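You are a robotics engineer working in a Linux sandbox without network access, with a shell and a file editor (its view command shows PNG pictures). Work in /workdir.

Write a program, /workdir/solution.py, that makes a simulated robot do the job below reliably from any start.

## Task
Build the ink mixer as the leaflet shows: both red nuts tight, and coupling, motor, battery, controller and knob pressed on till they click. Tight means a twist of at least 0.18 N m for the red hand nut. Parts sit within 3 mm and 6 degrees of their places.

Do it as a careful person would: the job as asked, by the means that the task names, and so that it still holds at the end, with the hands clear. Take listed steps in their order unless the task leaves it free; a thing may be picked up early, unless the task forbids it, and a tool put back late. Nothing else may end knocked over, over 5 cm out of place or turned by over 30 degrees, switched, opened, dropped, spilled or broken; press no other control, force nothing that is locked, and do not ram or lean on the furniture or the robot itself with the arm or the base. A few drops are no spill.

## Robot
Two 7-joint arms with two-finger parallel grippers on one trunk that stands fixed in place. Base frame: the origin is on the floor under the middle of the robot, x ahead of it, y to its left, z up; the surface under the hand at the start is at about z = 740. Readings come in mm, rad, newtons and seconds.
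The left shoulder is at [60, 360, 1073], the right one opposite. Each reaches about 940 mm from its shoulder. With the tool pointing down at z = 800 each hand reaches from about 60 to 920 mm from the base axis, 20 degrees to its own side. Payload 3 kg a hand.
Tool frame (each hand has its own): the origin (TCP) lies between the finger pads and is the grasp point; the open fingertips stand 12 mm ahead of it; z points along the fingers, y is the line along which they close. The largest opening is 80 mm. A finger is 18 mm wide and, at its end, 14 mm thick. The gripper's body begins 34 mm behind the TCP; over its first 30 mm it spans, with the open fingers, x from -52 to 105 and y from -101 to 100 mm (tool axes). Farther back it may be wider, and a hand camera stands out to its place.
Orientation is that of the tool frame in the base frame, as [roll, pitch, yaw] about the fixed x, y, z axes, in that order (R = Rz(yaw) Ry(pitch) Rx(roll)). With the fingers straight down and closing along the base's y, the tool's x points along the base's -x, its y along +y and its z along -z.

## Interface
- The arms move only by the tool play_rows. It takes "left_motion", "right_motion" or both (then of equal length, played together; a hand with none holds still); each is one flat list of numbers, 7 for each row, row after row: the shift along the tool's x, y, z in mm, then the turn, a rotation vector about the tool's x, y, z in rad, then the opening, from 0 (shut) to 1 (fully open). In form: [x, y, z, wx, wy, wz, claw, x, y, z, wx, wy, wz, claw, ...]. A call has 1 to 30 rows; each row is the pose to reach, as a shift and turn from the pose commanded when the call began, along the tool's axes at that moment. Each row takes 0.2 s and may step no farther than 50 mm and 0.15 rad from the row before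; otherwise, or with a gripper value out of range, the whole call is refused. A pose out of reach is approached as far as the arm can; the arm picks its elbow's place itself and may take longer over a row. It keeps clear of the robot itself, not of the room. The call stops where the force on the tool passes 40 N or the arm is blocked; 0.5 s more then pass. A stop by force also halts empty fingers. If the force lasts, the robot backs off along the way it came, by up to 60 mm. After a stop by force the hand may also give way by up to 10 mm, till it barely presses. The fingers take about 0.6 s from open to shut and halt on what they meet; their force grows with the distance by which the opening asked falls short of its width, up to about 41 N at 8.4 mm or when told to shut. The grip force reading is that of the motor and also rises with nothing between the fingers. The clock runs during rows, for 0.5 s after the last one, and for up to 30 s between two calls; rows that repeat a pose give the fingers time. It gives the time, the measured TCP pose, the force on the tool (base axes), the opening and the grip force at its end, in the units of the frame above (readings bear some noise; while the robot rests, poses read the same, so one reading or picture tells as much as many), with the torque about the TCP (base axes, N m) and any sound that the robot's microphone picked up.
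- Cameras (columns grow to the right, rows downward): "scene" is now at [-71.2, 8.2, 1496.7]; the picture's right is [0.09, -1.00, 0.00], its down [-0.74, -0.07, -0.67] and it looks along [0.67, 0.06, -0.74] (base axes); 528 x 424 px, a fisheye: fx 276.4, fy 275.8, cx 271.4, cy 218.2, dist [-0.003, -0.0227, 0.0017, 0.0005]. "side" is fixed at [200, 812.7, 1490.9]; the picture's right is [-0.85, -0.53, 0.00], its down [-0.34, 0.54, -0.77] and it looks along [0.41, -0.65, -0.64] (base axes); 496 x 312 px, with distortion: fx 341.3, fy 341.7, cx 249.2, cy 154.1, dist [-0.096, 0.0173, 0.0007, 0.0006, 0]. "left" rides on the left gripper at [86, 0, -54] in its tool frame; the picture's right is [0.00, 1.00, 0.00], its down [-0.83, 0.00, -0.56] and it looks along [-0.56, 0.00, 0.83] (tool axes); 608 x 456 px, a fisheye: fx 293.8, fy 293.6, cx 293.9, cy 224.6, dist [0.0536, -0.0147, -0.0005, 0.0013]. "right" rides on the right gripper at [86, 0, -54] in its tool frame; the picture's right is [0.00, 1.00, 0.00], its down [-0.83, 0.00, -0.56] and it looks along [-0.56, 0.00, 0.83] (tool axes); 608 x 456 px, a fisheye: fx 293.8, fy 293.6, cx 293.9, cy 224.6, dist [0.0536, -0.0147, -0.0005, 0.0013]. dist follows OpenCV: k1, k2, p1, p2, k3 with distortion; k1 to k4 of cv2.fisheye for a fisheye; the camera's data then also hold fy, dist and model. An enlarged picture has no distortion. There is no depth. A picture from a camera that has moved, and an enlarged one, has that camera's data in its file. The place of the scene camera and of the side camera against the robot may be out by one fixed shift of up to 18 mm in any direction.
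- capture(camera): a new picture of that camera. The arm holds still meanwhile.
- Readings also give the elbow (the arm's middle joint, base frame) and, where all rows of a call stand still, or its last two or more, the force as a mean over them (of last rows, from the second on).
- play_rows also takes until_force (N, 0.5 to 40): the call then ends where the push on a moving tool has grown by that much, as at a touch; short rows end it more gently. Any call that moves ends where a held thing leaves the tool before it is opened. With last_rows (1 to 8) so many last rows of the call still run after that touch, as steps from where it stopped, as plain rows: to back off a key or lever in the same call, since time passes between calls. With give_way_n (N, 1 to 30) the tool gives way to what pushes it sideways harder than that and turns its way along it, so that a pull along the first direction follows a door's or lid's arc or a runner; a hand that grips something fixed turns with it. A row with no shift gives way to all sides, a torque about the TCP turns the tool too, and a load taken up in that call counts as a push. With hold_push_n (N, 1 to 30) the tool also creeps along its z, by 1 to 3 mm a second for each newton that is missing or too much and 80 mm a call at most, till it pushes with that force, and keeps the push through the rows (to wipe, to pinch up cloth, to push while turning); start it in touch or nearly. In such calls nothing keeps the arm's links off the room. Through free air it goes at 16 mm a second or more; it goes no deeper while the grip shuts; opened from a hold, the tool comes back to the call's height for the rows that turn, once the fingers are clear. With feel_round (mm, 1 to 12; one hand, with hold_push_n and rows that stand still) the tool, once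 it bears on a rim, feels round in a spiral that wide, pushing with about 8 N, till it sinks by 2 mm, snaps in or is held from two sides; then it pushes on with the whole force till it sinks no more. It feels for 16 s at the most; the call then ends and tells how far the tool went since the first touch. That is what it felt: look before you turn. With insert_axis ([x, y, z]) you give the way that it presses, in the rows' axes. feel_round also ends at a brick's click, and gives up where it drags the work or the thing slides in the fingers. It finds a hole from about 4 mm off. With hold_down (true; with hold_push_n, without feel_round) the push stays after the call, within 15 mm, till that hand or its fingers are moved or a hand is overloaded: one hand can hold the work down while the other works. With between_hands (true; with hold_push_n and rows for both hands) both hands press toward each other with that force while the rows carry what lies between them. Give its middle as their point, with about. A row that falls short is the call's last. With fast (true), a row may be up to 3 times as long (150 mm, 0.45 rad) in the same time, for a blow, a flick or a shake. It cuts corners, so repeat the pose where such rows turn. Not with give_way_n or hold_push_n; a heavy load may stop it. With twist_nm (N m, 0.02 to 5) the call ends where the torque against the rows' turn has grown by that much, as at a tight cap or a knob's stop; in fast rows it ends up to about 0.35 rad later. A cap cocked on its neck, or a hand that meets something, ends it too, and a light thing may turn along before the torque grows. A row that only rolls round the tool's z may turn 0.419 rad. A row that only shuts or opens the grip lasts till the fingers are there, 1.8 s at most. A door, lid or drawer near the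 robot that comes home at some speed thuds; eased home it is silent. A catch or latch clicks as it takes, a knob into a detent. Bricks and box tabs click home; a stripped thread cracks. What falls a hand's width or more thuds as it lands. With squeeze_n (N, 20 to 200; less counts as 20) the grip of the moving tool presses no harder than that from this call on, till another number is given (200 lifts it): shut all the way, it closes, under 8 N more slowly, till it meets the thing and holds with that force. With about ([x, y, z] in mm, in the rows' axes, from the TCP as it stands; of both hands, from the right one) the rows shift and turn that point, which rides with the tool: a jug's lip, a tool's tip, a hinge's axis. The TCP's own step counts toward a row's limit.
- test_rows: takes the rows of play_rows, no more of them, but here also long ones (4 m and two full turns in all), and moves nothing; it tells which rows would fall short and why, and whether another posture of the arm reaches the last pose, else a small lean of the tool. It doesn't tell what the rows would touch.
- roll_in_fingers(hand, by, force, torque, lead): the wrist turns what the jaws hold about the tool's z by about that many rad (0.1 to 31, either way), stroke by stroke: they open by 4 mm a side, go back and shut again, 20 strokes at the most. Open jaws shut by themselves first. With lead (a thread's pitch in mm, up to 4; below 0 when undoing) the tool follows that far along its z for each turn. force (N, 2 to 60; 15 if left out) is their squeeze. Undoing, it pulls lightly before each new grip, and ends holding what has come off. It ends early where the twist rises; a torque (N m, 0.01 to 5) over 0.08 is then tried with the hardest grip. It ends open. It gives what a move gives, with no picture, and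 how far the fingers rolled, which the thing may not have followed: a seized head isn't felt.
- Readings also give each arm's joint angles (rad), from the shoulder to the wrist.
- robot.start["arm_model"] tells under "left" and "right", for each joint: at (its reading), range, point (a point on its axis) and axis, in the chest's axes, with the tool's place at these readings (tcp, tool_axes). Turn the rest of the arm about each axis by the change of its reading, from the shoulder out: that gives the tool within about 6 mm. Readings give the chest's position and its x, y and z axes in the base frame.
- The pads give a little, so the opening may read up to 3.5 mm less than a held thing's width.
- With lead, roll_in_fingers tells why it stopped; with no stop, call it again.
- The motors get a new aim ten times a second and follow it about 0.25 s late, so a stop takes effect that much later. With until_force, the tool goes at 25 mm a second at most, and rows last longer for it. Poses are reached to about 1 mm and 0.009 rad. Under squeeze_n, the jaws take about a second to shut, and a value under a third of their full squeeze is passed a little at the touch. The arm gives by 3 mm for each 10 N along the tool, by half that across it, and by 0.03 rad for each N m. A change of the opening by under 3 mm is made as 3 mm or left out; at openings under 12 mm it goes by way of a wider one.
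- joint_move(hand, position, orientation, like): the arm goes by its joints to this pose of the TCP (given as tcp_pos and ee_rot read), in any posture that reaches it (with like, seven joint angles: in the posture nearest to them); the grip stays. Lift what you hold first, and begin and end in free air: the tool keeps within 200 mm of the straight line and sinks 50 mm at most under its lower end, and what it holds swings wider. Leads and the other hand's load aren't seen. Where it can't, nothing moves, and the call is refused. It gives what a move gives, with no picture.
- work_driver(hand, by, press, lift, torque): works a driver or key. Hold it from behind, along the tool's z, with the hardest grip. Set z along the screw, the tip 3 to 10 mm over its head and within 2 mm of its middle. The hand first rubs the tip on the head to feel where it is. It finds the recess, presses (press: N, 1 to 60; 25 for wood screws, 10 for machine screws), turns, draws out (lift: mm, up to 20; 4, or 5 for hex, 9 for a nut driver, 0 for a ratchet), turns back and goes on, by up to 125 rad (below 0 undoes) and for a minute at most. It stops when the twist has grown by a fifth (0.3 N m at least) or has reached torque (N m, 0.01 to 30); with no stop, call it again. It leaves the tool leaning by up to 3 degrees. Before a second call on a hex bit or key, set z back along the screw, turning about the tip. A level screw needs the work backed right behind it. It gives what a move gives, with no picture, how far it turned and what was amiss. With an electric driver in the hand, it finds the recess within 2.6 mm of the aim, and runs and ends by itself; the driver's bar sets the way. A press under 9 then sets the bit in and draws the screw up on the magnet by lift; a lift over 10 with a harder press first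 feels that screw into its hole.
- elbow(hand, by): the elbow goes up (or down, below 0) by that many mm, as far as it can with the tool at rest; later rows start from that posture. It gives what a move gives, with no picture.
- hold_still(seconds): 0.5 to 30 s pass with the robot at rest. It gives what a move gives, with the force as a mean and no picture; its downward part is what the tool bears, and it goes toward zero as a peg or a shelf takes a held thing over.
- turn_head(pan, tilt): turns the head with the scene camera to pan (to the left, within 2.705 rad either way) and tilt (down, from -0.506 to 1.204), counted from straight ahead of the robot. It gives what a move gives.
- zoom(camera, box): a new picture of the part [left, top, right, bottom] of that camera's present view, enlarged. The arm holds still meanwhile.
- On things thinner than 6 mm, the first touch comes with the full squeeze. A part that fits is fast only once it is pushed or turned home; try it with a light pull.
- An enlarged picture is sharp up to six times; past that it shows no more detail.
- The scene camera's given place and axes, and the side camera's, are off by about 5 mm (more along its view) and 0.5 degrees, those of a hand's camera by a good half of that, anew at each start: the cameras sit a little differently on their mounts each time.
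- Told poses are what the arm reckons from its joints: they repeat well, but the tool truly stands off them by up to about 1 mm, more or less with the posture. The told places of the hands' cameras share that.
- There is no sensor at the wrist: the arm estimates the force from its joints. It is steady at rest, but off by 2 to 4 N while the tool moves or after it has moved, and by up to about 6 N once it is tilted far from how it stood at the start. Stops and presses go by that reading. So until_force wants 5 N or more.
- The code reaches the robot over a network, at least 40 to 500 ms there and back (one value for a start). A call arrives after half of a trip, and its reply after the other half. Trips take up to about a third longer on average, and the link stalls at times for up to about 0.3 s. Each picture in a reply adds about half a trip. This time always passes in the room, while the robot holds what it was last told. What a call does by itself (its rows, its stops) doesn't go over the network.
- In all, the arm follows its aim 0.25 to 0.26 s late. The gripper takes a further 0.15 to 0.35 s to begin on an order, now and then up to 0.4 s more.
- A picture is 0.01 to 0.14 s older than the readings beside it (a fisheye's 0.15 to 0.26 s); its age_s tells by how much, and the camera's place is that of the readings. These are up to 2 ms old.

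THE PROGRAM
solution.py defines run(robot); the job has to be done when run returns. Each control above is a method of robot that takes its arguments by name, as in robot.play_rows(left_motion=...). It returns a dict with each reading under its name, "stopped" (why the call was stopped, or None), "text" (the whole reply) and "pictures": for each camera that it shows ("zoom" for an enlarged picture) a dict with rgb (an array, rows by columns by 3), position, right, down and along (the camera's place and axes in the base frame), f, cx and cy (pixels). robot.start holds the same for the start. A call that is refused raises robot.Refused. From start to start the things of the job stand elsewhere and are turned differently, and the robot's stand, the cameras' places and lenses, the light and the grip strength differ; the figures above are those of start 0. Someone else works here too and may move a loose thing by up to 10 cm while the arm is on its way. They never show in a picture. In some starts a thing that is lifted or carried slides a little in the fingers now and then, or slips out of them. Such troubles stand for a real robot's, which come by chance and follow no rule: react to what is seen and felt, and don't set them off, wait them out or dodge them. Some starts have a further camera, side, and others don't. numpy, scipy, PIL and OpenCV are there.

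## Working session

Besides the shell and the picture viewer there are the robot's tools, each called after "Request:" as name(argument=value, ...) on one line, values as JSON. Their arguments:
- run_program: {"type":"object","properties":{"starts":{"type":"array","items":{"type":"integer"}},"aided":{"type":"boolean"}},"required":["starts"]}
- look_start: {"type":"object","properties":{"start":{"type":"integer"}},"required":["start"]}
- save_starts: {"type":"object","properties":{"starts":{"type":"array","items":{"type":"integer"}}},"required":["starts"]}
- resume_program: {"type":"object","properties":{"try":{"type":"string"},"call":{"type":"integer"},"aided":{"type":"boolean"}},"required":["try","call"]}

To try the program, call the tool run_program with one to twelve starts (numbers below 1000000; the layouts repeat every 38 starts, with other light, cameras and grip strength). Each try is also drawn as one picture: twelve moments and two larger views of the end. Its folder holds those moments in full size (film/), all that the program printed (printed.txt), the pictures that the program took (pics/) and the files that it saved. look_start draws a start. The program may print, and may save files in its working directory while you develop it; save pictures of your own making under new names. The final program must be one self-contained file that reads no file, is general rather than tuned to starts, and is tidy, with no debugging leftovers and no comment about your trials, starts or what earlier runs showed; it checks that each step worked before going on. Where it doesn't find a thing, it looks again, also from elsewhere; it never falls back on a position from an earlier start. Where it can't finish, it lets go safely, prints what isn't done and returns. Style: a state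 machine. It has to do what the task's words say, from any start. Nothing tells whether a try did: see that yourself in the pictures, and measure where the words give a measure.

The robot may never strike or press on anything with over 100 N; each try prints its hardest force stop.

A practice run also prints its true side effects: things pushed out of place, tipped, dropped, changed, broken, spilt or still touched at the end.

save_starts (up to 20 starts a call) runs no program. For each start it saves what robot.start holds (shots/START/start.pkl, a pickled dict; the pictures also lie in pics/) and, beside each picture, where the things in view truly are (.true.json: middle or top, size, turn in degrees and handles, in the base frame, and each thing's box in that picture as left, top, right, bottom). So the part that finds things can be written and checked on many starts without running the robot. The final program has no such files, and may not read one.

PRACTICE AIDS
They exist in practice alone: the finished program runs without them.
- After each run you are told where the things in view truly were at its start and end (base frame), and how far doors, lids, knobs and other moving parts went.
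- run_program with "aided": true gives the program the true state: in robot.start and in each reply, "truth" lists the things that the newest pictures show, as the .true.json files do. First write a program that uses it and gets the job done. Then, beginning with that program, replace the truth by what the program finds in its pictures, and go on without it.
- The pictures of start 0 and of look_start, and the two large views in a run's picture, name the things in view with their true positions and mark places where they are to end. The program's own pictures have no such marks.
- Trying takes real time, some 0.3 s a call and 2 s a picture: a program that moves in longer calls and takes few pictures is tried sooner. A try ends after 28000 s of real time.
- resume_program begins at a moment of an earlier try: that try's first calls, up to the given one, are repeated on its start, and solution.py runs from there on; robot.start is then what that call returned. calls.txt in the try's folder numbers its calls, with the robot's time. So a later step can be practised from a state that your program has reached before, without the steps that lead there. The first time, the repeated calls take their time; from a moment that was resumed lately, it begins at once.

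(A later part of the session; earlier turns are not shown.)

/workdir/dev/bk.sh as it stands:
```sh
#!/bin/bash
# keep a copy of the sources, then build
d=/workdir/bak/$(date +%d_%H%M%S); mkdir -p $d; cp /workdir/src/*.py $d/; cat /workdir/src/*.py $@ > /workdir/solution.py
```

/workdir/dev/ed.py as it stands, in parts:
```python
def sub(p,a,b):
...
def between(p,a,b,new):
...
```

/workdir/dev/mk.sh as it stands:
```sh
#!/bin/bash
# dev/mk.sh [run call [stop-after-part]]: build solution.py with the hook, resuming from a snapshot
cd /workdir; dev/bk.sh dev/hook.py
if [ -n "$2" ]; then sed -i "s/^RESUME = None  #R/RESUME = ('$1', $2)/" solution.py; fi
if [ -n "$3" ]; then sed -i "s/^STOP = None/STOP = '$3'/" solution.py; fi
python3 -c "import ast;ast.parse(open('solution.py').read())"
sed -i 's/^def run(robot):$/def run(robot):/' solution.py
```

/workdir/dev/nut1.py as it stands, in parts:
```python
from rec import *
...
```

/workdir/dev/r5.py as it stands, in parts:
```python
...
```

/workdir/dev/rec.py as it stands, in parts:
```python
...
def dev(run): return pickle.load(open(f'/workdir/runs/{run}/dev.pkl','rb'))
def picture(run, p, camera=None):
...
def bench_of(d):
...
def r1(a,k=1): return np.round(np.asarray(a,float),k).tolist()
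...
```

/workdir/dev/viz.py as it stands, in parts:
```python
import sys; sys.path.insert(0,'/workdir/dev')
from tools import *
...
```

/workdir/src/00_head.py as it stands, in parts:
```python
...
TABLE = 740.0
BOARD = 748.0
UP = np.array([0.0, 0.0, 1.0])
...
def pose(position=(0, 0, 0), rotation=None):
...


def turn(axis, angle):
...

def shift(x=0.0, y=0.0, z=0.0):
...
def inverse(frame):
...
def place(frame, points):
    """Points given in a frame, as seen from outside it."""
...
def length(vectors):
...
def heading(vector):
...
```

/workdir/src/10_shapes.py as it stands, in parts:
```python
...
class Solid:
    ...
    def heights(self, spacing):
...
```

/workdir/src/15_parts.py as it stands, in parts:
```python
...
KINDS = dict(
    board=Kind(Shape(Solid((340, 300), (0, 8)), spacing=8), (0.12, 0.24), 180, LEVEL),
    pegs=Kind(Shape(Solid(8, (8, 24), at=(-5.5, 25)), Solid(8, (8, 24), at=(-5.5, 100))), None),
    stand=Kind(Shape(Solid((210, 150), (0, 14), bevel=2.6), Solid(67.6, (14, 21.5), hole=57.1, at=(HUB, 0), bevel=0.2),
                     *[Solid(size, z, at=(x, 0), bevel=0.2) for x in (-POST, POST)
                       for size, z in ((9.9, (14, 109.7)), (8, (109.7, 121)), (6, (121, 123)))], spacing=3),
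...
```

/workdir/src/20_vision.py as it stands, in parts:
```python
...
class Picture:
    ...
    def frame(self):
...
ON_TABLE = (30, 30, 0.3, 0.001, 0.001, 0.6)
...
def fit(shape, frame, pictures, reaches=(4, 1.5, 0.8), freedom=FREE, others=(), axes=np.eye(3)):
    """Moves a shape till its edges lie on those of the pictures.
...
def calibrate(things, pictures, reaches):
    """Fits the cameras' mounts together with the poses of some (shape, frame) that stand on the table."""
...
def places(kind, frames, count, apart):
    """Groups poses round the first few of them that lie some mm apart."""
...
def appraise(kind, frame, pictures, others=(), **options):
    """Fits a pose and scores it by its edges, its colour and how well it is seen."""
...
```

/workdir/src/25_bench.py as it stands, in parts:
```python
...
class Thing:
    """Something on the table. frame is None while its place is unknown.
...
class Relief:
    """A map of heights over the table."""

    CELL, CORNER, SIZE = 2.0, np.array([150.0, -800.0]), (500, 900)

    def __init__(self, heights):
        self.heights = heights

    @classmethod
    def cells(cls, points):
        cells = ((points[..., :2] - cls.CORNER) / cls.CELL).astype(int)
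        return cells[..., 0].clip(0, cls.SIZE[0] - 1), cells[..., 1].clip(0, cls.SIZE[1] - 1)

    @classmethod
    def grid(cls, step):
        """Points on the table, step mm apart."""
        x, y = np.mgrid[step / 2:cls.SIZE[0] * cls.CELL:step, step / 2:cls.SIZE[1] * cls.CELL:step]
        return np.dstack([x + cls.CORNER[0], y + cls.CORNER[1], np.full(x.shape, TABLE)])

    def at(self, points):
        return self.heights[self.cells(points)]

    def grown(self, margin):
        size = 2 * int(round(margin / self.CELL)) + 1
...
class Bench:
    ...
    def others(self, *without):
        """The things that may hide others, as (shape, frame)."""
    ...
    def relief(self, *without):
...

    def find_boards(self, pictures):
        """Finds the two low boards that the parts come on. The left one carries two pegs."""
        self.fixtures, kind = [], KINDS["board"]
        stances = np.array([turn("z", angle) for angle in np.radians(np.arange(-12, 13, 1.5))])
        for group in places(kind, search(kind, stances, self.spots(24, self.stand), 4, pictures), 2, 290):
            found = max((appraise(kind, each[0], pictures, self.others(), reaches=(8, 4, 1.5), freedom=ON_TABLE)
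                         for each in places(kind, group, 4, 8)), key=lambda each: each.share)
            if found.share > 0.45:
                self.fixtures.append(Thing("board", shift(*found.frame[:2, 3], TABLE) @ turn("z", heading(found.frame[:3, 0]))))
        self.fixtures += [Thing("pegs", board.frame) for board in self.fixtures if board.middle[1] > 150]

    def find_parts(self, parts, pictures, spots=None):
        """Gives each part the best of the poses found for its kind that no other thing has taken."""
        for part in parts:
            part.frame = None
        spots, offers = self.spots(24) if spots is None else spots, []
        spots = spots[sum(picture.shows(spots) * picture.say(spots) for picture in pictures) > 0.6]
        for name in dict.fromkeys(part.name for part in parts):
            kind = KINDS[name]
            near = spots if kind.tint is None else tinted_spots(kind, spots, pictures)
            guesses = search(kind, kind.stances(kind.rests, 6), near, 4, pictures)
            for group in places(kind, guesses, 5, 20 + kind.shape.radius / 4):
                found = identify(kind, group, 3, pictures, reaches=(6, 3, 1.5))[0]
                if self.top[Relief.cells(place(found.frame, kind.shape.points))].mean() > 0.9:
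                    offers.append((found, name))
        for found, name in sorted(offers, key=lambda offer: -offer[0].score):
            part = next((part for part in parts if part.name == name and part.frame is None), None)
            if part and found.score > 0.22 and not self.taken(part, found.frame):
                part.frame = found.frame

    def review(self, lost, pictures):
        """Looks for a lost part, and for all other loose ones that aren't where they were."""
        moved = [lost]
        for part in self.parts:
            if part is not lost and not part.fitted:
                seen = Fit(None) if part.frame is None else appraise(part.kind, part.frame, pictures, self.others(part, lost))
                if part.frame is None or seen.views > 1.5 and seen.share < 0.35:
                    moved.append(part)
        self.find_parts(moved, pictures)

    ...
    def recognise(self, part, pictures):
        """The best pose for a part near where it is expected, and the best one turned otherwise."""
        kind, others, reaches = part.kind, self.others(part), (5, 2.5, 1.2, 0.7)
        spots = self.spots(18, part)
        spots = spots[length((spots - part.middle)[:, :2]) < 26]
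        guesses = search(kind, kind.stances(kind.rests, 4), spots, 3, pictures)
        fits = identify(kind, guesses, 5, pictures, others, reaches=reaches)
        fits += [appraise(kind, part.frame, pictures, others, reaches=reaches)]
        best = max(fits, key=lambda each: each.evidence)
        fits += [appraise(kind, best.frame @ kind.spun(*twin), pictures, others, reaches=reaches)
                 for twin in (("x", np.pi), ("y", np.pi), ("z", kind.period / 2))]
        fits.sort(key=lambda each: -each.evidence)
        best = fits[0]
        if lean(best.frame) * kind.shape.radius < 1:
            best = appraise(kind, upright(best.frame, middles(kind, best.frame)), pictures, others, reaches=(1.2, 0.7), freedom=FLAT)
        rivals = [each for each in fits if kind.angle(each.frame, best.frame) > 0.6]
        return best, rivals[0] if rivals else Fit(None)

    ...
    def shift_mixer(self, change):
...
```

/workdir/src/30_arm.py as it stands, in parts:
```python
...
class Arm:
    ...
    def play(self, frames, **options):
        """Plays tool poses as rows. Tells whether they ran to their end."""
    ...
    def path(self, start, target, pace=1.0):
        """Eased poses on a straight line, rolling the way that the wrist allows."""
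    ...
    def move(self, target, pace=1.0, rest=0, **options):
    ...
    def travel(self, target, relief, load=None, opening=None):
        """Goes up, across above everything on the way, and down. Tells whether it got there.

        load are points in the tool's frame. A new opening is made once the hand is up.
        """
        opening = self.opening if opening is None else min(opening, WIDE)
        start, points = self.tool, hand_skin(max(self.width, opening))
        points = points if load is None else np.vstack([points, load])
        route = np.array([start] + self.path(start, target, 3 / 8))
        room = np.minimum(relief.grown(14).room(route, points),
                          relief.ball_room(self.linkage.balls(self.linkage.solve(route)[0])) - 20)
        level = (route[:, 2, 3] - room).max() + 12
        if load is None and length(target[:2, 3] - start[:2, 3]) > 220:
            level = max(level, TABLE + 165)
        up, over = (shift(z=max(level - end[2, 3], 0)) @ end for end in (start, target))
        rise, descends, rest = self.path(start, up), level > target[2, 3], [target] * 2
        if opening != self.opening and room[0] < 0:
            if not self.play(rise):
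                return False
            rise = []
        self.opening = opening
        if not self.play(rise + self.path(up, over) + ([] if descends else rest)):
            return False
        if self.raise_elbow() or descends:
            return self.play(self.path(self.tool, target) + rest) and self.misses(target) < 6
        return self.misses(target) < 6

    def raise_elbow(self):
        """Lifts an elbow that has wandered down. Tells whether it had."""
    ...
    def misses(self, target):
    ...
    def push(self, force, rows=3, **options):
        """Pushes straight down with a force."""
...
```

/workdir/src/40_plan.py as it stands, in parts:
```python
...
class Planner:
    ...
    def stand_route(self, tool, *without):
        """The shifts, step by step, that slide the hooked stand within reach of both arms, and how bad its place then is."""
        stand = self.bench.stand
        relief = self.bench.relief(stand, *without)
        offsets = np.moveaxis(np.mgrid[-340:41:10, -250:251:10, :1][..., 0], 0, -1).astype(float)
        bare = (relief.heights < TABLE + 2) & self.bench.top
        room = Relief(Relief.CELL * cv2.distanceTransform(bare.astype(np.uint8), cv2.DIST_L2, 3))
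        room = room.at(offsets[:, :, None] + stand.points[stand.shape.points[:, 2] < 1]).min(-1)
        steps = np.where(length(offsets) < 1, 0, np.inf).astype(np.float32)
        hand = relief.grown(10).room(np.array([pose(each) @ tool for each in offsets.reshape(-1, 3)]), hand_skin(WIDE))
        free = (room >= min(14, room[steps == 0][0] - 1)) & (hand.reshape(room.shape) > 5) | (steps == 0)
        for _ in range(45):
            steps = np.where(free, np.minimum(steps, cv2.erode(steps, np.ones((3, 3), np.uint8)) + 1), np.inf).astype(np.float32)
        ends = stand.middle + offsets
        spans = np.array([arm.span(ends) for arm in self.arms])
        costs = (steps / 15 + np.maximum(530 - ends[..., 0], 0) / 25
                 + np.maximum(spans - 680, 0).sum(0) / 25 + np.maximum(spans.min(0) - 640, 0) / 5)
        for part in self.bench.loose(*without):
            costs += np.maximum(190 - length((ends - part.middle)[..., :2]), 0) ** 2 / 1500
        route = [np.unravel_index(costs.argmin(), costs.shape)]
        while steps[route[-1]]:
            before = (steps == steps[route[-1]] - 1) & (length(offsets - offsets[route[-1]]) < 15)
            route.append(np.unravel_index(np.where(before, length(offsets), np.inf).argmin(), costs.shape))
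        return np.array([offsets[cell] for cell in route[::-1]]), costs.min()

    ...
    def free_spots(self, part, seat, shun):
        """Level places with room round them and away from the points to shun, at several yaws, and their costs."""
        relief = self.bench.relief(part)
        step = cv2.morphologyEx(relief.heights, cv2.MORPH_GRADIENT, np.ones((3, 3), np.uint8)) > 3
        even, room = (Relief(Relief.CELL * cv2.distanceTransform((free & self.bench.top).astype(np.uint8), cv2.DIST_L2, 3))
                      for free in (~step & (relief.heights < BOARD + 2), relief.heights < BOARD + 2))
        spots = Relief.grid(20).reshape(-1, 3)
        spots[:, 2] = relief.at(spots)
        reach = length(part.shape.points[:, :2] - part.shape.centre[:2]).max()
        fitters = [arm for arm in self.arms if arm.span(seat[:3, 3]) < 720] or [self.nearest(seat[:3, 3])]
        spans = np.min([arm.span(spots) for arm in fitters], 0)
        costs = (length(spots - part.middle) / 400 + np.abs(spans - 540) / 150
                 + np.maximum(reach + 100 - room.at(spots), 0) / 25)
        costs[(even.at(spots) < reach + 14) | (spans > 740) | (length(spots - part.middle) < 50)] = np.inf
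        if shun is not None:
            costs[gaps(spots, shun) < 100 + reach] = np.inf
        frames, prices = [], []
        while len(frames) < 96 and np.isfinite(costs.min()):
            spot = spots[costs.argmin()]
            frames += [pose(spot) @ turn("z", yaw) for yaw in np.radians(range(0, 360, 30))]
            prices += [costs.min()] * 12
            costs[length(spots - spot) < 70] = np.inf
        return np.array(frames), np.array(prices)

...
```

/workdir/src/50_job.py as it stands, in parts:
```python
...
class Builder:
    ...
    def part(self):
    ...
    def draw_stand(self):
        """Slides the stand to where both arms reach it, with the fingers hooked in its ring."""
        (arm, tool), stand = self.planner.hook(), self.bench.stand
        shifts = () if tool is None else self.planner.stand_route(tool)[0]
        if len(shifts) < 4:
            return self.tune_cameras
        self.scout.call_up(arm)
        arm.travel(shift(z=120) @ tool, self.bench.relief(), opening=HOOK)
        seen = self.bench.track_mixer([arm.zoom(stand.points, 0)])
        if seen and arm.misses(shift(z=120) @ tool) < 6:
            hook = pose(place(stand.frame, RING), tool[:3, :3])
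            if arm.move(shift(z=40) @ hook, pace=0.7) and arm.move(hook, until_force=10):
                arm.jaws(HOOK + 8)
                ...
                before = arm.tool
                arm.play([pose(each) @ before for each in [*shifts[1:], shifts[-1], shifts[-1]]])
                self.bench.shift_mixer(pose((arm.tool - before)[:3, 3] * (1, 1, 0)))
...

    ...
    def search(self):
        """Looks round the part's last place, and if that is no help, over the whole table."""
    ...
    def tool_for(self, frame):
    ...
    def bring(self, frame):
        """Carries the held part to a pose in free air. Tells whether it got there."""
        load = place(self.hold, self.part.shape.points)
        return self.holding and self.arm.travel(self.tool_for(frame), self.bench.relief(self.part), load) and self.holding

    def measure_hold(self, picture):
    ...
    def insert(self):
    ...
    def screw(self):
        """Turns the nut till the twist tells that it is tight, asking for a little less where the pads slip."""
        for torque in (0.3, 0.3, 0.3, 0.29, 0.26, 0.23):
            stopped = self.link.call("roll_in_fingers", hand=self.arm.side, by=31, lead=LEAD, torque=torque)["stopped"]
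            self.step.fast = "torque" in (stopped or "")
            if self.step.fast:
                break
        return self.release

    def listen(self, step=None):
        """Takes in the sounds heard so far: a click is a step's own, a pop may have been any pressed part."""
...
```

```bash
cd /workdir && sed -n 230,271p runs/026_start132/log.txt | cut -c1-420; python3 dev/nut1.py; grep -h "feel_=" runs/02[3-6]*/log.txt | cut -c1-330 | tail -30
```

```text
[325] t858 locate nut
     recognise [329, 332] [587.9, -90.8, 741.1] L0.0 sh0.73 ev94 sc0.54 rival [587.9, -90.9, 765.0] L178.7 sh0.52 ev42 sc0.38
[332] t878 plan nut
     SEAT right w28 z22 tilt -0->0 lean 0->0 to [541.0, 147.0]
[332] t878 pick nut
     #336 r until=10 at [586.9, -90.5, 775.2] F[-1.0, -1.0, -2.0] w45.9 
     #337 r until=10 at [587.8, -91.0, 763.3] F[-1.0, 0.0, -1.0] w45.9 
     #338 r squee=200 at [588.1, -90.6, 763.5] F[0.0, 1.0, -1.0] w27.8 
[339] t893 carry nut
     measure_hold [342] True sh0.76 d[-2.5, -0.0, 2.1] rot[0.0, -35.0, -0.0]
     track_mixer [342] True sh0.80 d[1.0, -0.2, 0.2] rot[-1.0, -2.0, -7.0]
[342] t898 insert nut
     #343 r until=10 at [542.2, 145.8, 893.5] F[0.0, 0.0, -1.0] w27.8 
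     #344 r until=7 at [543.6, 146.3, 886.3] F[-0.0, -1.0, -1.0] w27.8 row 2 (right hand): TOUCH
[344] t902 screw nut
     #345 r hand=right by=31 lead=1.25 torqu=0.3 at [542.2, 145.7, 883.6] F[0.0, 1.0, -1.0] w0.0 fingers rolled: 3.316 | strokes: 2 | stopped: the grip shut on nothing
     #346 r hand=right by=31 lead=1.25 torqu=0.3 at [542.2, 145.7, 883.6] F[0.0, 1.0, -1.0] w0.0 fingers rolled: 0.0 | strokes: 0 | stopped: the jaws are shut, and hold nothing
     #347 r hand=right by=31 lead=1.25 torqu=0.3 at [542.2, 145.7, 883.6] F[0.0, 1.0, -1.0] w0.0 fingers rolled: 0.0 | strokes: 0 | stopped: the jaws are shut, and hold nothing
     #348 r hand=right by=31 lead=1.25 torqu=0.29 at [542.2, 145.7, 883.6] F[0.0, 1.0, -1.0] w0.0 fingers rolled: 0.0 | strokes: 0 | stopped: the jaws are shut, and hold nothing
     #349 r hand=right by=31 lead=1.25 torqu=0.26 at [542.2, 145.7, 883.6] F[0.0, 1.0, -1.0] w0.0 fingers rolled: 0.0 | strokes: 0 | stopped: the jaws are shut, and hold nothing
     #350 r hand=right by=31 lead=1.25 torqu=0.23 at [542.2, 145.7, 883.6] F[0.0, 1.0, -1.0] w0.0 fingers rolled: 0.0 | strokes: 0 | stopped: the jaws are shut, and hold nothing
[350] t936 release nut
[352] t939 check nut
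     track_mixer [354, 356] True sh0.74 d[0.3, -0.2, -0.1] rot[0.0, -2.0, 0.0]
     seat error [-0.2, 0.1, 0.2] [542.6, 148.6, 861.5] L2.4 sh0.25 ev-43 sc0.12 
[356] t950 locate nut
     recognise [360, 362] [547.0, 137.1, 867.0] L88.6 sh0.76 ev93 sc0.56 rival [545.3, 112.2, 872.4] L99.3 sh0.45 ev13 sc0.33
[362] t970 plan nut
     STAGE right w28 z14 tilt -32->41 lean 89->19 to [477.0, 289.0]
[362] t970 pick nut
     #367 r until=10 at [548.7, 122.6, 878.3] F[1.0, 1.0, -1.0] w45.9 
     #368 r until=10 at [548.4, 122.8, 867.4] F[2.0, 0.0, -0.0] w45.9 
     #369 r squee=200 at [546.3, 122.8, 867.7] F[-2.0, 0.0, 0.0] w27.8 
[370] t992 set_down nut
     #371 r  at [480.9, 289.6, 899.7] F[2.0, 1.0, -0.0] w0.0 heard: thud | row 20 (right hand): the held thing left the tool
     TRAVEL SHORT right miss 119 to [481.0, 290.0, 781.0] tilt 41 joints [1.45, 0.81, -0.52, 1.6, -0.51, 0.39, -1.77]
[371] t997 put_back nut
[371] t997 dropped nut
[371] t997 search nut
     #372 r  at [532.0, -478.7, 1047.5] F[0.0, -0.0, -1.0] w0.0 heard: thud, thud
     review [376, 378, 381, 383] 
     found nut? nut(663,-336 L3) cou(673,542 L92) mot(520,-330 L6) bat(840,-345 L88) con(734,-203 L2) kno(530,-193 L2)
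start39 308 foot [-0.6, -1.7, 5.8] lean0.1 stand z0.7 tool z 873.5 sh0.77 d[-0.9, 0.0, 1.1] rot[0.0, -13.0, -0.0]  18.5 | strokes: 7
start39 338 foot [0.3, 0.0, 7.6] lean0.1 stand z0.1 tool z 874.3 sh0.66 d[-0.7, -0.0, 0.3] rot[-0.0, 12.0, -0.0]  18.151 | strokes: 7
start40 336 foot [0.1, -0.3, 7.5] lean0.1 stand z0.2 tool z 873.6 sh0.79 d[0.3, 0.1, 0.2] rot[-0.0, 14.0, 0.0]  17.104 | strokes: 6
start40 362 foot [0.8, 0.7, 6.2] lean0.2 stand z0.8 tool z 873.7 sh0.81 d[-0.7, 0.0, 0.6] rot[0.0, 6.0, 0.0]  18.151 | strokes: 7
start52 289 foot [1.6, -0.3, 6.9] lean0.4 stand z0.4 tool z 872.7 sh0.48 d[0.3, 0.0, -0.8] rot[0.0, -13.0, 0.0]  18.5 | strokes: 7
start52 472 foot [1.4, 0.2, 7.9] lean0.3 stand z-0.2 tool z 873.1 sh0.39 d[-0.1, 0.0, -0.6] rot[0.0, 2.0, 0.0]  18.85 | strokes: 7
start52 502 foot [1.6, -1.3, 7.5] lean0.1 stand z0.4 tool z 874.6 sh0.39 d[0.6, 0.0, 1.4] rot[-0.0, -6.0, 0.0]  18.85 | strokes: 7
start64 339 foot [0.1, 0.1, 9.0] lean0.4 stand z1.1 tool z 876.6 sh0.80 d[-1.2, -0.0, 0.6] rot[-0.0, -7.0, 0.0]  18.675 | strokes: 7
start64 364 foot [0.1, -0.6, 5.9] lean0.2 stand z1.3 tool z 873.3 sh0.83 d[-0.2, -0.0, 0.6] rot[-0.0, -8.0, -0.0]  18.85 | strokes: 7
start42 269 foot [0.5, -0.5, 7.1] lean0.1 stand z0.6 tool z 874.1 sh0.82 d[-1.2, 0.0, 0.2] rot[-0.0, -8.0, -0.0]  19.722 | strokes: 7
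start42 298 foot [-0.2, -1.3, 6.5] lean0.2 stand z0.9 tool z 881.3 sh0.81 d[-1.0, 0.1, 0.6] rot[0.0, -6.0, -0.0]  17.977 | strokes: 7
start51 292 foot [0.1, -0.2, 6.8] lean0.2 stand z1.4 tool z 874.8 sh0.75 d[-0.9, 0.0, 0.7] rot[-0.0, -3.0, 0.0]  20.071 | strokes: 7
start51 319 foot [0.1, 0.9, 6.0] lean0.4 stand z1.4 tool z 873.9 sh0.77 d[-1.2, -0.1, 0.9] rot[0.0, -7.0, 0.0]  18.151 | strokes: 7
start55 308 foot [1.2, -0.4, 6.3] lean0.5 stand z-0.3 tool z 872.5 sh0.82 d[-1.3, 0.0, 0.2] rot[0.0, -11.0, 0.0]  17.104 | strokes: 6
start55 340 foot [-0.5, -0.2, 8.6] lean0.5 stand z-1.9 tool z 874.8 sh0.83 d[-0.2, 0.1, 0.4] rot[1.0, 5.0, -0.0]  19.722 | strokes: 7
start60 291 foot [-0.2, 0.1, 6.4] lean0.2 stand z1.1 tool z 872.8 sh0.72 d[-0.0, -0.0, 0.3] rot[-0.0, 12.0, 0.0]  18.326 | strokes: 7
start60 485 foot [0.1, -0.2, 6.3] lean0.4 stand z0.8 tool z 873.7 sh0.81 d[-0.7, -0.0, 0.3] rot[-0.0, 13.0, 0.0]  18.85 | strokes: 7
start63 320 foot [0.6, 0.0, 7.5] lean0.2 stand z0.6 tool z 878.1 sh0.47 d[-0.9, 0.0, -0.0] rot[-0.0, -27.0, 0.0]  17.104 | strokes: 6
start63 350 foot [-0.5, 0.6, 6.3] lean0.2 stand z1.2 tool z 872.9 sh0.78 d[-0.5, 0.1, 0.2] rot[-0.0, 7.0, 0.0]  19.373 | strokes: 7
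start75 267 foot [0.6, 0.8, 6.6] lean0.1 stand z1.2 tool z 882.5 sh0.83 d[-0.8, -0.1, 0.5] rot[-0.0, 3.0, -0.0]  20.42 | strokes: 7
start75 292 foot [0.5, 0.6, 6.6] lean0.3 stand z1.0 tool z 873.3 sh0.80 d[-0.5, 0.1, 0.1] rot[-0.0, 2.0, 0.0]  17.977 | strokes: 7
start83 255 foot [0.2, 0.2, 5.6] lean0.2 stand z0.6 tool z 872.8 sh0.77 d[-0.8, 0.0, 0.7] rot[-0.0, -3.0, -0.0]  18.675 | strokes: 7
start83 284 foot [-1.2, -1.6, 8.5] lean0.5 stand z-1.8 tool z 879.1 sh0.78 d[-0.3, 0.0, -0.0] rot[-0.0, 17.0, -0.0]  17.802 | strokes: 7
start91 438 foot [0.0, 0.2, 7.3] lean0.2 stand z0.2 tool z 874.1 sh0.81 d[-0.7, -0.0, 0.2] rot[-0.0, 9.0, 0.0]  18.326 | strokes: 7
start91 465 foot [-0.1, -0.5, 7.4] lean0.2 stand z-0.5 tool z 872.9 sh0.73 d[-0.6, -0.0, 0.6] rot[0.0, 2.0, -0.0]  17.977 | strokes: 7
start119 281 foot [-0.4, 0.3, 9.4] lean0.4 stand z0.9 tool z 877.0 sh0.77 d[-1.3, -0.0, 0.3] rot[0.0, -12.0, 0.0]  20.071 | strokes: 7
start119 307 foot [-0.6, -0.5, 7.4] lean0.1 stand z-0.0 tool z 873.8 sh0.83 d[-0.7, -0.0, 0.0] rot[-0.0, 8.0, 0.0]  18.675 | strokes: 7
start122 342 foot [-0.1, -0.6, 6.8] lean0.0 stand z-0.3 tool z 874.4 sh0.81 d[-0.4, 0.1, 0.0] rot[0.0, 9.0, -0.0]  18.5 | strokes: 7
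start122 372 foot [0.4, -0.8, 8.9] lean0.2 stand z-0.3 tool z 877.0 sh0.78 d[-1.2, -0.1, -0.3] rot[-0.0, 6.0, -0.0]  18.5 | strokes: 7
start125 253 foot [0.1, 0.1, 7.0] lean0.4 stand z0.8 tool z 874.6 sh0.78 d[-0.3, -0.1, 0.5] rot[0.0, 4.0, 0.0]  17.279 | strokes: 7
start125 297 foot [-0.1, 1.1, 7.4] lean0.3 stand z0.8 tool z 874.6 sh0.78 d[-1.4, 0.0, -0.5] rot[0.0, 16.0, 0.0]  18.85 | strokes: 7
start126 243 foot [0.5, 0.1, 6.7] lean0.1 stand z0.9 tool z 873.2 sh0.79 d[-0.2, 0.0, -0.3] rot[-0.0, -1.0, -0.0]  17.279 | strokes: 7
start126 267 foot [-0.3, 0.5, 6.9] lean0.2 stand z-0.1 tool z 873.8 sh0.77 d[-0.8, -0.1, 0.5] rot[0.0, -2.0, -0.0]  18.151 | strokes: 7
start130 255 foot [-0.6, -0.0, 6.3] lean0.2 stand z-0.0 tool z 873.0 sh0.78 d[-1.4, 0.0, 0.3] rot[-1.0, -10.0, 0.0]  20.071 | strokes: 7
start130 309 foot [-0.1, -0.0, 6.8] lean0.1 stand z-0.1 tool z 874.3 sh0.83 d[-0.3, 0.0, 0.5] rot[0.0, 1.0, 0.0]  18.675 | strokes: 7
start132 344 foot [0.9, 0.8, 7.5] lean0.2 stand z2.4 tool z 886.3 sh0.76 d[-2.5, -0.0, 2.1] rot[0.0, -35.0, -0.0]  3.316 | strokes: 2 | stopped: the grip shut on nothing
     #190 l hold_=10 feel_=4 at [606.1, 127.3, 847.8] F[2.0, -0.0, -1.0] w23.8 the left tool went since the first touch: [0.0, -1.5, -80.1]
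     #348 l hold_=10 feel_=4 at [542.0, 125.3, 884.0] F[-1.0, -1.0, -3.0] w22.4 the left tool went since the first touch: [-0.7, 0.0, -5.3] | row 3 (left hand): it sank and bears again, or is held from two sides
     #436 r hold_=10 feel_=4 at [541.8, 68.6, 891.4] F[0.0, 0.0, 2.0] w49.7 the right tool went since the first touch: [-0.3, -0.7, -1.6] | row 3 (right hand): it sank and bears again, or is held from two sides
     #525 l hold_=10 feel_=4 at [539.7, 183.6, 895.3] F[-1.0, 0.0, 1.0] w22.4 the left tool went since the first touch: [-0.1, 0.3, -6.8] | row 3 (left hand): it sank and bears again, or is held from two sides
     #339 l hold_=10 feel_=4 at [680.8, 42.2, 874.8] F[2.0, 2.0, 1.0] w27.8 the left tool went since the first touch: [-1.1, 0.1, -3.0] | row 3 (left hand): it sank and bears again, or is held from two sides
     #365 l hold_=10 feel_=4 at [596.6, 55.7, 883.6] F[0.0, 2.0, 2.0] w23.1 the left tool went since the first touch: [-0.7, 0.7, -5.4] | row 3 (left hand): it sank and bears again, or is held from two sides
     #490 r hold_=10 feel_=4 at [587.6, 1.8, 890.8] F[-1.0, 1.0, 2.0] w22.9 the right tool went since the first touch: [-0.6, -0.8, 0.2] | row 3 (right hand): it sank and bears again, or is held from two sides
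     #240 r hold_=10 feel_=4 at [528.9, 133.3, 855.9] F[2.0, -1.0, -2.0] w61.8 the right tool went since the first touch: [0.3, 0.5, -10.4] | row 3 (right hand): it sank and bears again, or is held from two sides
     #636 r hold_=10 feel_=4 at [602.1, 88.4, 891.6] F[2.0, 1.0, 1.0] w22.6 the right tool went since the first touch: [-0.5, -1.1, 0.3] | row 3 (right hand): it sank and bears again, or is held from two sides
     #319 r hold_=10 feel_=4 at [603.7, 157.1, 878.1] F[-1.0, -1.0, 1.0] w27.0 the right tool went since the first touch: [0.1, 0.0, -0.1] | row 3 (right hand): it sank and bears again, or is held from two sides
     #479 r hold_=10 feel_=4 at [580.6, 28.0, 891.6] F[2.0, 0.0, 3.0] w22.8 the right tool went since the first touch: [-1.7, 0.1, -7.8] | row 3 (right hand): it sank and bears again, or is held from two sides
     #209 r hold_=10 feel_=4 at [536.6, 81.0, 854.8] F[-0.0, -1.0, 6.0] w61.8 the right tool went since the first touch: [-2.5, -0.9, -2.1]
     #283 r hold_=10 feel_=4 at [592.0, 151.1, 879.1] F[0.0, -3.0, 2.0] w27.1 the right tool went since the first touch: [-1.2, -2.1, -3.6] | row 3 (right hand): it sank and bears again, or is held from two sides
     #310 l hold_=10 feel_=4 at [565.9, 72.5, 882.5] F[-1.0, -1.0, 2.0] w22.5 the left tool went since the first touch: [-0.9, 0.0, -5.9] | row 3 (left hand): it sank and bears again, or is held from two sides
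     #400 r hold_=10 feel_=4 at [510.7, 88.9, 884.2] F[7.0, 7.0, 6.0] w50.0 the right tool went since the first touch: [-1.1, -1.0, -2.0]
     #490 l hold_=10 feel_=4 at [519.1, 140.3, 882.3] F[3.0, 0.0, -0.0] w23.1 the left tool went since the first touch: [-3.2, 1.4, -5.2] | row 3 (left hand): it sank and bears again, or is held from two sides
     #576 r hold_=10 feel_=4 at [471.5, 166.1, 885.3] F[1.0, 0.0, 2.0] w50.0 the right tool went since the first touch: [0.1, 0.5, -1.7] | row 3 (right hand): it sank and bears again, or is held from two sides
     #214 r hold_=10 feel_=4 at [574.8, 38.5, 855.9] F[-1.0, -1.0, -3.0] w61.8 the right tool went since the first touch: [-1.3, -0.8, -0.1] | row 3 (right hand): it sank and bears again, or is held from two sides
     #213 l hold_=10 feel_=4 at [628.0, 197.7, 928.0] F[1.0, -1.0, -0.0] w22.2 the left tool went since the first touch: [2.2, -1.5, -32.7] | row 3 (left hand): it sank and bears again, or is held from two sides
     #215 l hold_=10 feel_=4 at [624.2, 197.0, 849.5] F[1.0, -1.0, 5.0] w22.2 the left tool went since the first touch: [-3.7, -0.6, -77.9]
     #532 r hold_=10 feel_=4 at [575.9, 103.7, 885.3] F[-1.0, 3.0, 1.0] w50.0 the right tool went since the first touch: [-0.4, -0.5, -0.9] | row 3 (right hand): it sank and bears again, or is held from two sides
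     #534 r hold_=10 feel_=4 at [575.5, 103.5, 884.5] F[0.0, 1.0, 2.0] w50.0 the right tool went since the first touch: [-0.6, -0.5, -0.7] | row 3 (right hand): it sank and bears again, or is held from two sides
     #623 l hold_=10 feel_=4 at [688.0, 118.8, 891.1] F[-2.0, 0.0, 1.0] w22.6 the left tool went since the first touch: [-1.0, -0.1, -7.1] | row 3 (left hand): it sank and bears again, or is held from two sides
     #81 l hold_=10 feel_=4 at [648.3, 79.4, 798.7] F[4.0, -2.0, 6.0] w55.5 the left tool went since the first touch: [-2.2, 0.4, 0.1]
     #178 l hold_=10 feel_=4 at [578.3, 33.1, 832.2] F[-0.0, 1.0, 1.0] w23.6 the left tool went since the first touch: [1.8, -3.0, -0.1] | row 3 (left hand): it sank and bears again, or is held from two sides
     #412 l hold_=10 feel_=4 at [678.4, 30.1, 887.5] F[1.0, 0.0, 0.0] w50.2 the left tool went since the first touch: [-0.5, 0.4, -0.6] | row 3 (left hand): it sank and bears again, or is held from two sides
     #436 r hold_=10 feel_=4 at [584.2, 5.8, 891.1] F[1.0, 1.0, 2.0] w23.1 the right tool went since the first touch: [-0.7, -0.8, -7.1] | row 3 (right hand): it sank and bears again, or is held from two sides
     #186 l hold_=10 feel_=4 at [680.7, 10.9, 847.0] F[0.0, -0.0, 1.0] w23.8 the left tool went since the first touch: [-0.1, -1.2, -80.2]
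     #254 r hold_=10 feel_=4 at [537.3, 51.6, 873.0] F[0.0, -1.0, 2.0] w27.7 the right tool went since the first touch: [-0.4, -0.2, -3.0] | row 3 (right hand): it sank and bears again, or is held from two sides
     #248 l hold_=10 feel_=4 at [602.4, 10.9, 833.9] F[-4.0, -3.0, 8.0] w23.3 the left tool went since the first touch: [-2.5, -0.8, 0.0]
```

```bash
cd /workdir && cat > /tmp/ed1.py <<'EOF'
import sys; sys.path.insert(0,'/workdir/dev')
from ed import *
between('src/25_bench.py','    def find_boards(self, pictures):','    def find_parts(', '''    def fit_boards(self, spots, yaw, pictures):
        """Fits of the low boards that the parts come on, round the two likeliest spots."""
        kind = KINDS["board"]
        stances = np.array([turn("z", yaw + angle) for angle in np.radians(np.arange(-12, 13, 1.5))])
        return [max((appraise(kind, each[0], pictures, self.others(), reaches=(8, 4, 1.5), freedom=ON_TABLE)
                     for each in places(kind, group, 4, 8)), key=lambda each: each.share)
                for group in places(kind, search(kind, stances, spots, 4, pictures), 2, 290)]

    def note_boards(self, frames):
        """Sets the boards level on the table. The left one carries two pegs."""
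        frames = [shift(*frame[:2, 3], TABLE) @ turn("z", heading(frame[:3, 0])) for frame in frames]
        self.fixtures = [Thing("board", frame) for frame in frames] + [Thing("pegs", frame) for frame in frames if frame[1, 3] > 150]

    def find_boards(self, pictures):
        """Finds the boards, and calibrates the cameras on them and the mixer together."""
        self.fixtures, shape = [], KINDS["board"].shape
        boards = [(shape, each.frame) for each in self.fit_boards(self.spots(24, self.stand), 0, pictures) if each.share > 0.3]
        stand, *frames = calibrate([(self.group, self.stand.frame), *boards], pictures, (8, 5, 3, 1.5))
        self.shift_mixer(stand @ inverse(self.stand.frame))
        self.note_boards(frame for frame in frames if fit(shape, frame, pictures, (1.5,), ON_TABLE, self.others()).share > 0.45)

    def track_boards(self, pictures):
        """Follows boards that have been pushed."""
        grid, frames = Relief.grid(24).reshape(-1, 3), []
        for board in (thing for thing in self.fixtures if thing.name == "board"):
            still = appraise(board.kind, board.frame, pictures, self.others(), reaches=(1.5,), freedom=ON_TABLE)
            moved = self.fit_boards(grid[length(grid - board.middle) < 120], heading(board.frame[:3, 0]), pictures)[0]
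            frames.append(moved.frame if moved.share > 0.5 and moved.evidence > max(still.evidence, 0) + 80 else board.frame)
        self.note_boards(frames)

''')
sub('src/25_bench.py','''        moved = [lost]
''','''        self.track_boards(pictures)
        moved = [lost]
''')
sub('src/25_bench.py','''        spots = spots[length((spots - part.middle)[:, :2]) < 26]
''','''        spots = spots[length((spots - part.middle)[:, :2]) < 26]
        spots = np.unique(np.vstack([spots, *(spots * (1, 1, 0) + level * UP for level in (TABLE, BOARD))]), axis=0)
''')
# travel
sub('src/30_arm.py','''        if self.raise_elbow() or descends:
            return self.play(self.path(self.tool, target) + rest) and self.misses(target) < 6
        return self.misses(target) < 6
''','''        if (self.raise_elbow() or descends) and not self.move(target, rest=2):
            return False
        if 3 < self.misses(target) < 25:
            self.move(target, rest=2)
        return self.misses(target) < 6
''')
sub('src/50_job.py','''arm.play([pose(each) @ before for each in [*shifts[1:], shifts[-1], shifts[-1]]])''','''arm.play([pose(each) @ before for each in [*shifts[1:], shifts[-1], shifts[-1]]], until_force=32)''')
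sub('src/50_job.py','''        """Turns the nut till the twist tells that it is tight, asking for a little less where the pads slip."""
''','''        """Feels the nut onto its thread and turns it till the twist tells that it is tight, asking for less where the pads slip."""
        self.arm.push(10, feel_round=4)
''')
sub('src/50_job.py','''            if self.step.fast:
                break
        return self.release

    def listen''','''            if self.step.fast or not self.holding:
                break
        return self.release

    def listen''')
sub('src/50_job.py','''        load = place(self.hold, self.part.shape.points)
        return self.holding and self.arm.travel(self.tool_for(frame), self.bench.relief(self.part), load) and self.holding
''','''        load, relief = place(self.hold, self.part.shape.points), Relief(self.bench.relief(self.part).heights.clip(BOARD + 30))
        return self.holding and self.arm.travel(self.tool_for(frame), relief, load) and self.holding
''')
sub('src/40_plan.py','''        even, room = (Relief(Relief.CELL * cv2.distanceTransform((free & self.bench.top).astype(np.uint8), cv2.DIST_L2, 3))
                      for free in (~step & (relief.heights < BOARD + 2), relief.heights < BOARD + 2))
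''','''        low, top = relief.heights < BOARD + 2, self.bench.top
        even, room, inland = (Relief.depths(free) for free in (top & low & ~step, top & low, top))
''')
sub('src/40_plan.py','''                 + np.maximum(reach + 100 - room.at(spots), 0) / 25)''','''                 + np.maximum(reach + 100 - room.at(spots), 0) / 25 + np.maximum(200 - inland.at(spots), 0) / 100)''')
sub('src/40_plan.py','''        bare = (relief.heights < TABLE + 2) & self.bench.top
        room = Relief(Relief.CELL * cv2.distanceTransform(bare.astype(np.uint8), cv2.DIST_L2, 3))
''','''        room = Relief.depths((relief.heights < TABLE + 2) & self.bench.top)
''')
sub('src/25_bench.py','''    def at(self, points):
        return self.heights[self.cells(points)]
''','''    @classmethod
    def depths(cls, mask):
        """A map of how far each cell lies inside a mask."""
        return cls(cls.CELL * cv2.distanceTransform(mask.astype(np.uint8), cv2.DIST_L2, 3))

    def at(self, points):
        return self.heights[self.cells(points)]
''')
EOF
python3 /tmp/ed1.py && dev/mk.sh && head -20 dev/viz.py && cat dev/surv_all.py && python3 dev/r5.py 026_start122 229 | tail -4
cat > dev/b7.py <<'EOF'
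from rec import *
import time
for run in sorted(glob.glob('/workdir/runs/'+sys.argv[1]+'*')):
    run=run.split('/')[-1]
    try: d=dev(run)
    except FileNotFoundError: continue
    for r in d['recs']:
        if r['what']!='review': continue
        B=bench_of(r['bench']); P=[picture(run,q) for q in r['pics']]
        old=[f.frame for f in B.fixtures if f.name=='board']; t=time.time(); out=[]
        grid=Relief.grid(24).reshape(-1,3)
        for board in [f for f in B.fixtures if f.name=='board']:
            still = appraise(board.kind, board.frame, P, B.others(), reaches=(1.5,), freedom=ON_TABLE)
            moved = B.fit_boards(grid[length(grid - board.middle) < 120], heading(board.frame[:3, 0]), P)[0]
            out.append('%.2f/%.0f -> %.2f/%.0f d%s %s'%(still.share,still.evidence,moved.share,moved.evidence,r1((moved.frame-board.frame)[:2,3],0),'MOVE'*bool(moved.share>.5 and moved.evidence>max(still.evidence,0)+80)))
        print(run[4:],r['n'],len(P),' | '.join(out),'%.1fs'%(time.time()-t),flush=True)
EOF
python3 dev/b7.py 026
```

```text
import sys; sys.path.insert(0,'/workdir/dev')
from tools import *
def load(*names):
    g={}
    for f in sorted(glob.glob('/workdir/src/*.py')):
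        if not names or any(f.split('/')[-1].startswith(n) for n in names):
            exec(compile(open(f).read(),f,'exec'),g)
    return g
G=load(); globals().update({k:v for k,v in G.items() if not k.startswith('__')})
def draw(pic,items,size=None,crop=None,others=(),gain=True):
    im=norm(pic.rgb,99.5,.75) if gain else pic.rgb.copy()
    k=1;o=np.zeros(2)
    if crop is not None:
        P,half=crop; c=pic.pixels(np.asarray(P,float)); h=half*pic.scale(P); k=(size or 400)/(2*h); o=c-h
        im=cv2.warpAffine(pic.rgb,np.array([[k,0,-k*o[0]],[0,k,-k*o[1]]]),(size or 400,size or 400),flags=cv2.INTER_CUBIC)
        im=norm(np.maximum(im,1),99.5,.75)
    im=np.ascontiguousarray(im)
    for sh,fr in items:
        p,a,c=sh.edges(local(fr,pic.eye)); p=place(fr,p); s=pic.shows(p,others)
        for u,cc in zip((pic.pixels(p)[s]-o)*k,c[s]):
"""Re-reads recorded surveys and compares with where the parts were later located."""
from rec import *
import time,resource
for run in sys.argv[1:]:
    d=dev(run)
    r=[r for r in d['recs'] if r['what']=='read_survey'][0]
    cams={}
    pics=[picture(run,q,cams.setdefault(i//6,Camera())) for i,q in enumerate(r['pics'])]
    B=Bench([s.part for s in leaflet()]); t=time.process_time(); ok=B.read_survey(pics); t=time.process_time()-t
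    A=bench_of(r['after']); out=[]
    for p in B.parts:
        c=[q for q in A.parts if q.name==p.name and q.frame is not None]
        if p.frame is None: out.append(p.name+'?'+('' if c else '(too)'))
        elif not c: out.append(p.name+' new')
        else:
            e=min(length(q.middle-p.middle) for q in c)
            if e>4: out.append('%s %.0f'%(p.name,e))
    print(run,ok,'%.0fs'%t,resource.getrusage(resource.RUSAGE_SELF).ru_maxrss//1024,'MB stand %.1f'%length(A.stand.middle-B.stand.middle),'sh %.2f'%fit(B.group,B.stand.frame,pics,(1.5,),ON_TABLE).share,len(B.fixtures),out,flush=True)
    del pics,B,A,d
fit [798.1, -78.8, 744.0] [  2. -28.] 0.17 -869
fit [787.1, -61.3, 741.1] [   2. -170.] 0.14 -949
res [789.8, -63.5, 747.4] [ 0. 96.] 0.59 738
res [789.6, -63.5, 757.6] [179.  96.] 0.71 452
start119 241 4 0.81/1429 -> 0.81/1409 d[-1.0, -1.0]  | 0.00/-inf -> 0.00/-inf d[12.0, 111.0]  0.5s
start119 434 4 0.00/-inf -> 0.00/-inf d[-25.0, -15.0]  | 0.67/695 -> 0.66/689 d[-0.0, -0.0]  0.5s
start119 477 4 0.00/-inf -> 0.00/-inf d[-33.0, -27.0]  | 0.72/888 -> 0.72/891 d[-0.0, -0.0]  0.4s
start122 276 4 0.71/859 -> 0.72/881 d[0.0, 1.0]  0.3s
start122 405 4 0.83/1413 -> 0.83/1440 d[-0.0, 1.0]  0.4s
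start122 496 4 0.00/-inf -> 0.00/-inf d[32.0, -56.0]  0.0s
start130 354 4 0.79/1275 -> 0.80/1309 d[-0.0, -1.0]  | 0.00/-inf -> 0.00/-inf d[-120.0, 8.0]  0.4s
start130 523 4 0.00/-inf -> 0.00/-inf d[-120.0, -34.0]  | 0.07/-1118 -> 0.69/1024 d[-15.0, 44.0] MOVE 0.4s
start132 162 4 0.92/1801 -> 0.92/1817 d[0.0, -2.0]  | 0.00/-inf -> 0.00/-inf d[3.0, 28.0]  0.4s
start132 303 4 0.78/1328 -> 0.78/1324 d[-1.0, -1.0]  | 0.00/-inf -> 0.00/-inf d[-121.0, 12.0]  0.4s
start132 383 4 0.84/1141 -> 0.84/1139 d[-1.0, 0.0]  | 0.00/-inf -> 0.00/-inf d[-9.0, 112.0]  0.4s
start132 409 12 0.66/1720 -> 0.65/1662 d[1.0, -0.0]  | 0.71/1754 -> 0.71/1744 d[0.0, -0.0]  1.2s
start132 438 12 0.63/1491 -> 0.64/1539 d[1.0, -1.0]  | 0.74/2037 -> 0.74/2026 d[0.0, -0.0]  1.2s
start132 465 12 0.62/1563 -> 0.63/1564 d[1.0, 0.0]  | 0.75/2048 -> 0.75/2045 d[0.0, -0.0]  1.2s
start132 492 12 0.66/1814 -> 0.65/1746 d[1.0, -0.0]  | 0.71/1785 -> 0.71/1784 d[0.0, -0.0]  1.3s
start132 519 12 0.63/1531 -> 0.63/1547 d[1.0, -2.0]  | 0.76/2196 -> 0.76/2187 d[0.0, -0.0]  1.3s
start132 548 12 0.60/1285 -> 0.60/1276 d[1.0, -0.0]  | 0.71/1745 -> 0.71/1723 d[0.0, -0.0]  1.3s
start132 575 12 0.66/1827 -> 0.66/1805 d[1.0, -0.0]  | 0.75/2000 -> 0.75/1994 d[0.0, -0.0]  1.3s
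```

```bash
cd /workdir && nproc && python3 dev/surv_all.py 026_start122 026_start130 026_start119 025_start91 024_start60 2>&1 | tail -6; dev/mk.sh; tail -3 solution.py; grep -n "^RESUME" solution.py
```

```text
2
026_start122 True 28s 349 MB stand 0.2 sh 0.65 3 ['bridge 6', 'nut 5', 'battery 6', 'controller 12', 'knob 5']
026_start130 True 28s 359 MB stand 0.0 sh 0.72 3 []
026_start119 True 28s 362 MB stand 0.2 sh 0.71 3 []
025_start91 True 26s 364 MB stand 0.1 sh 0.70 3 []
024_start60 True 27s 368 MB stand 0.2 sh 0.71 3 []
    finally:
        pickle.dump(dict(first={k: v for k, v in first.items()}, snaps=snaps, recs=_recs, post=_post), open("dev.pkl", "wb"))
STOP = None
2102:RESUME = None  #R
```

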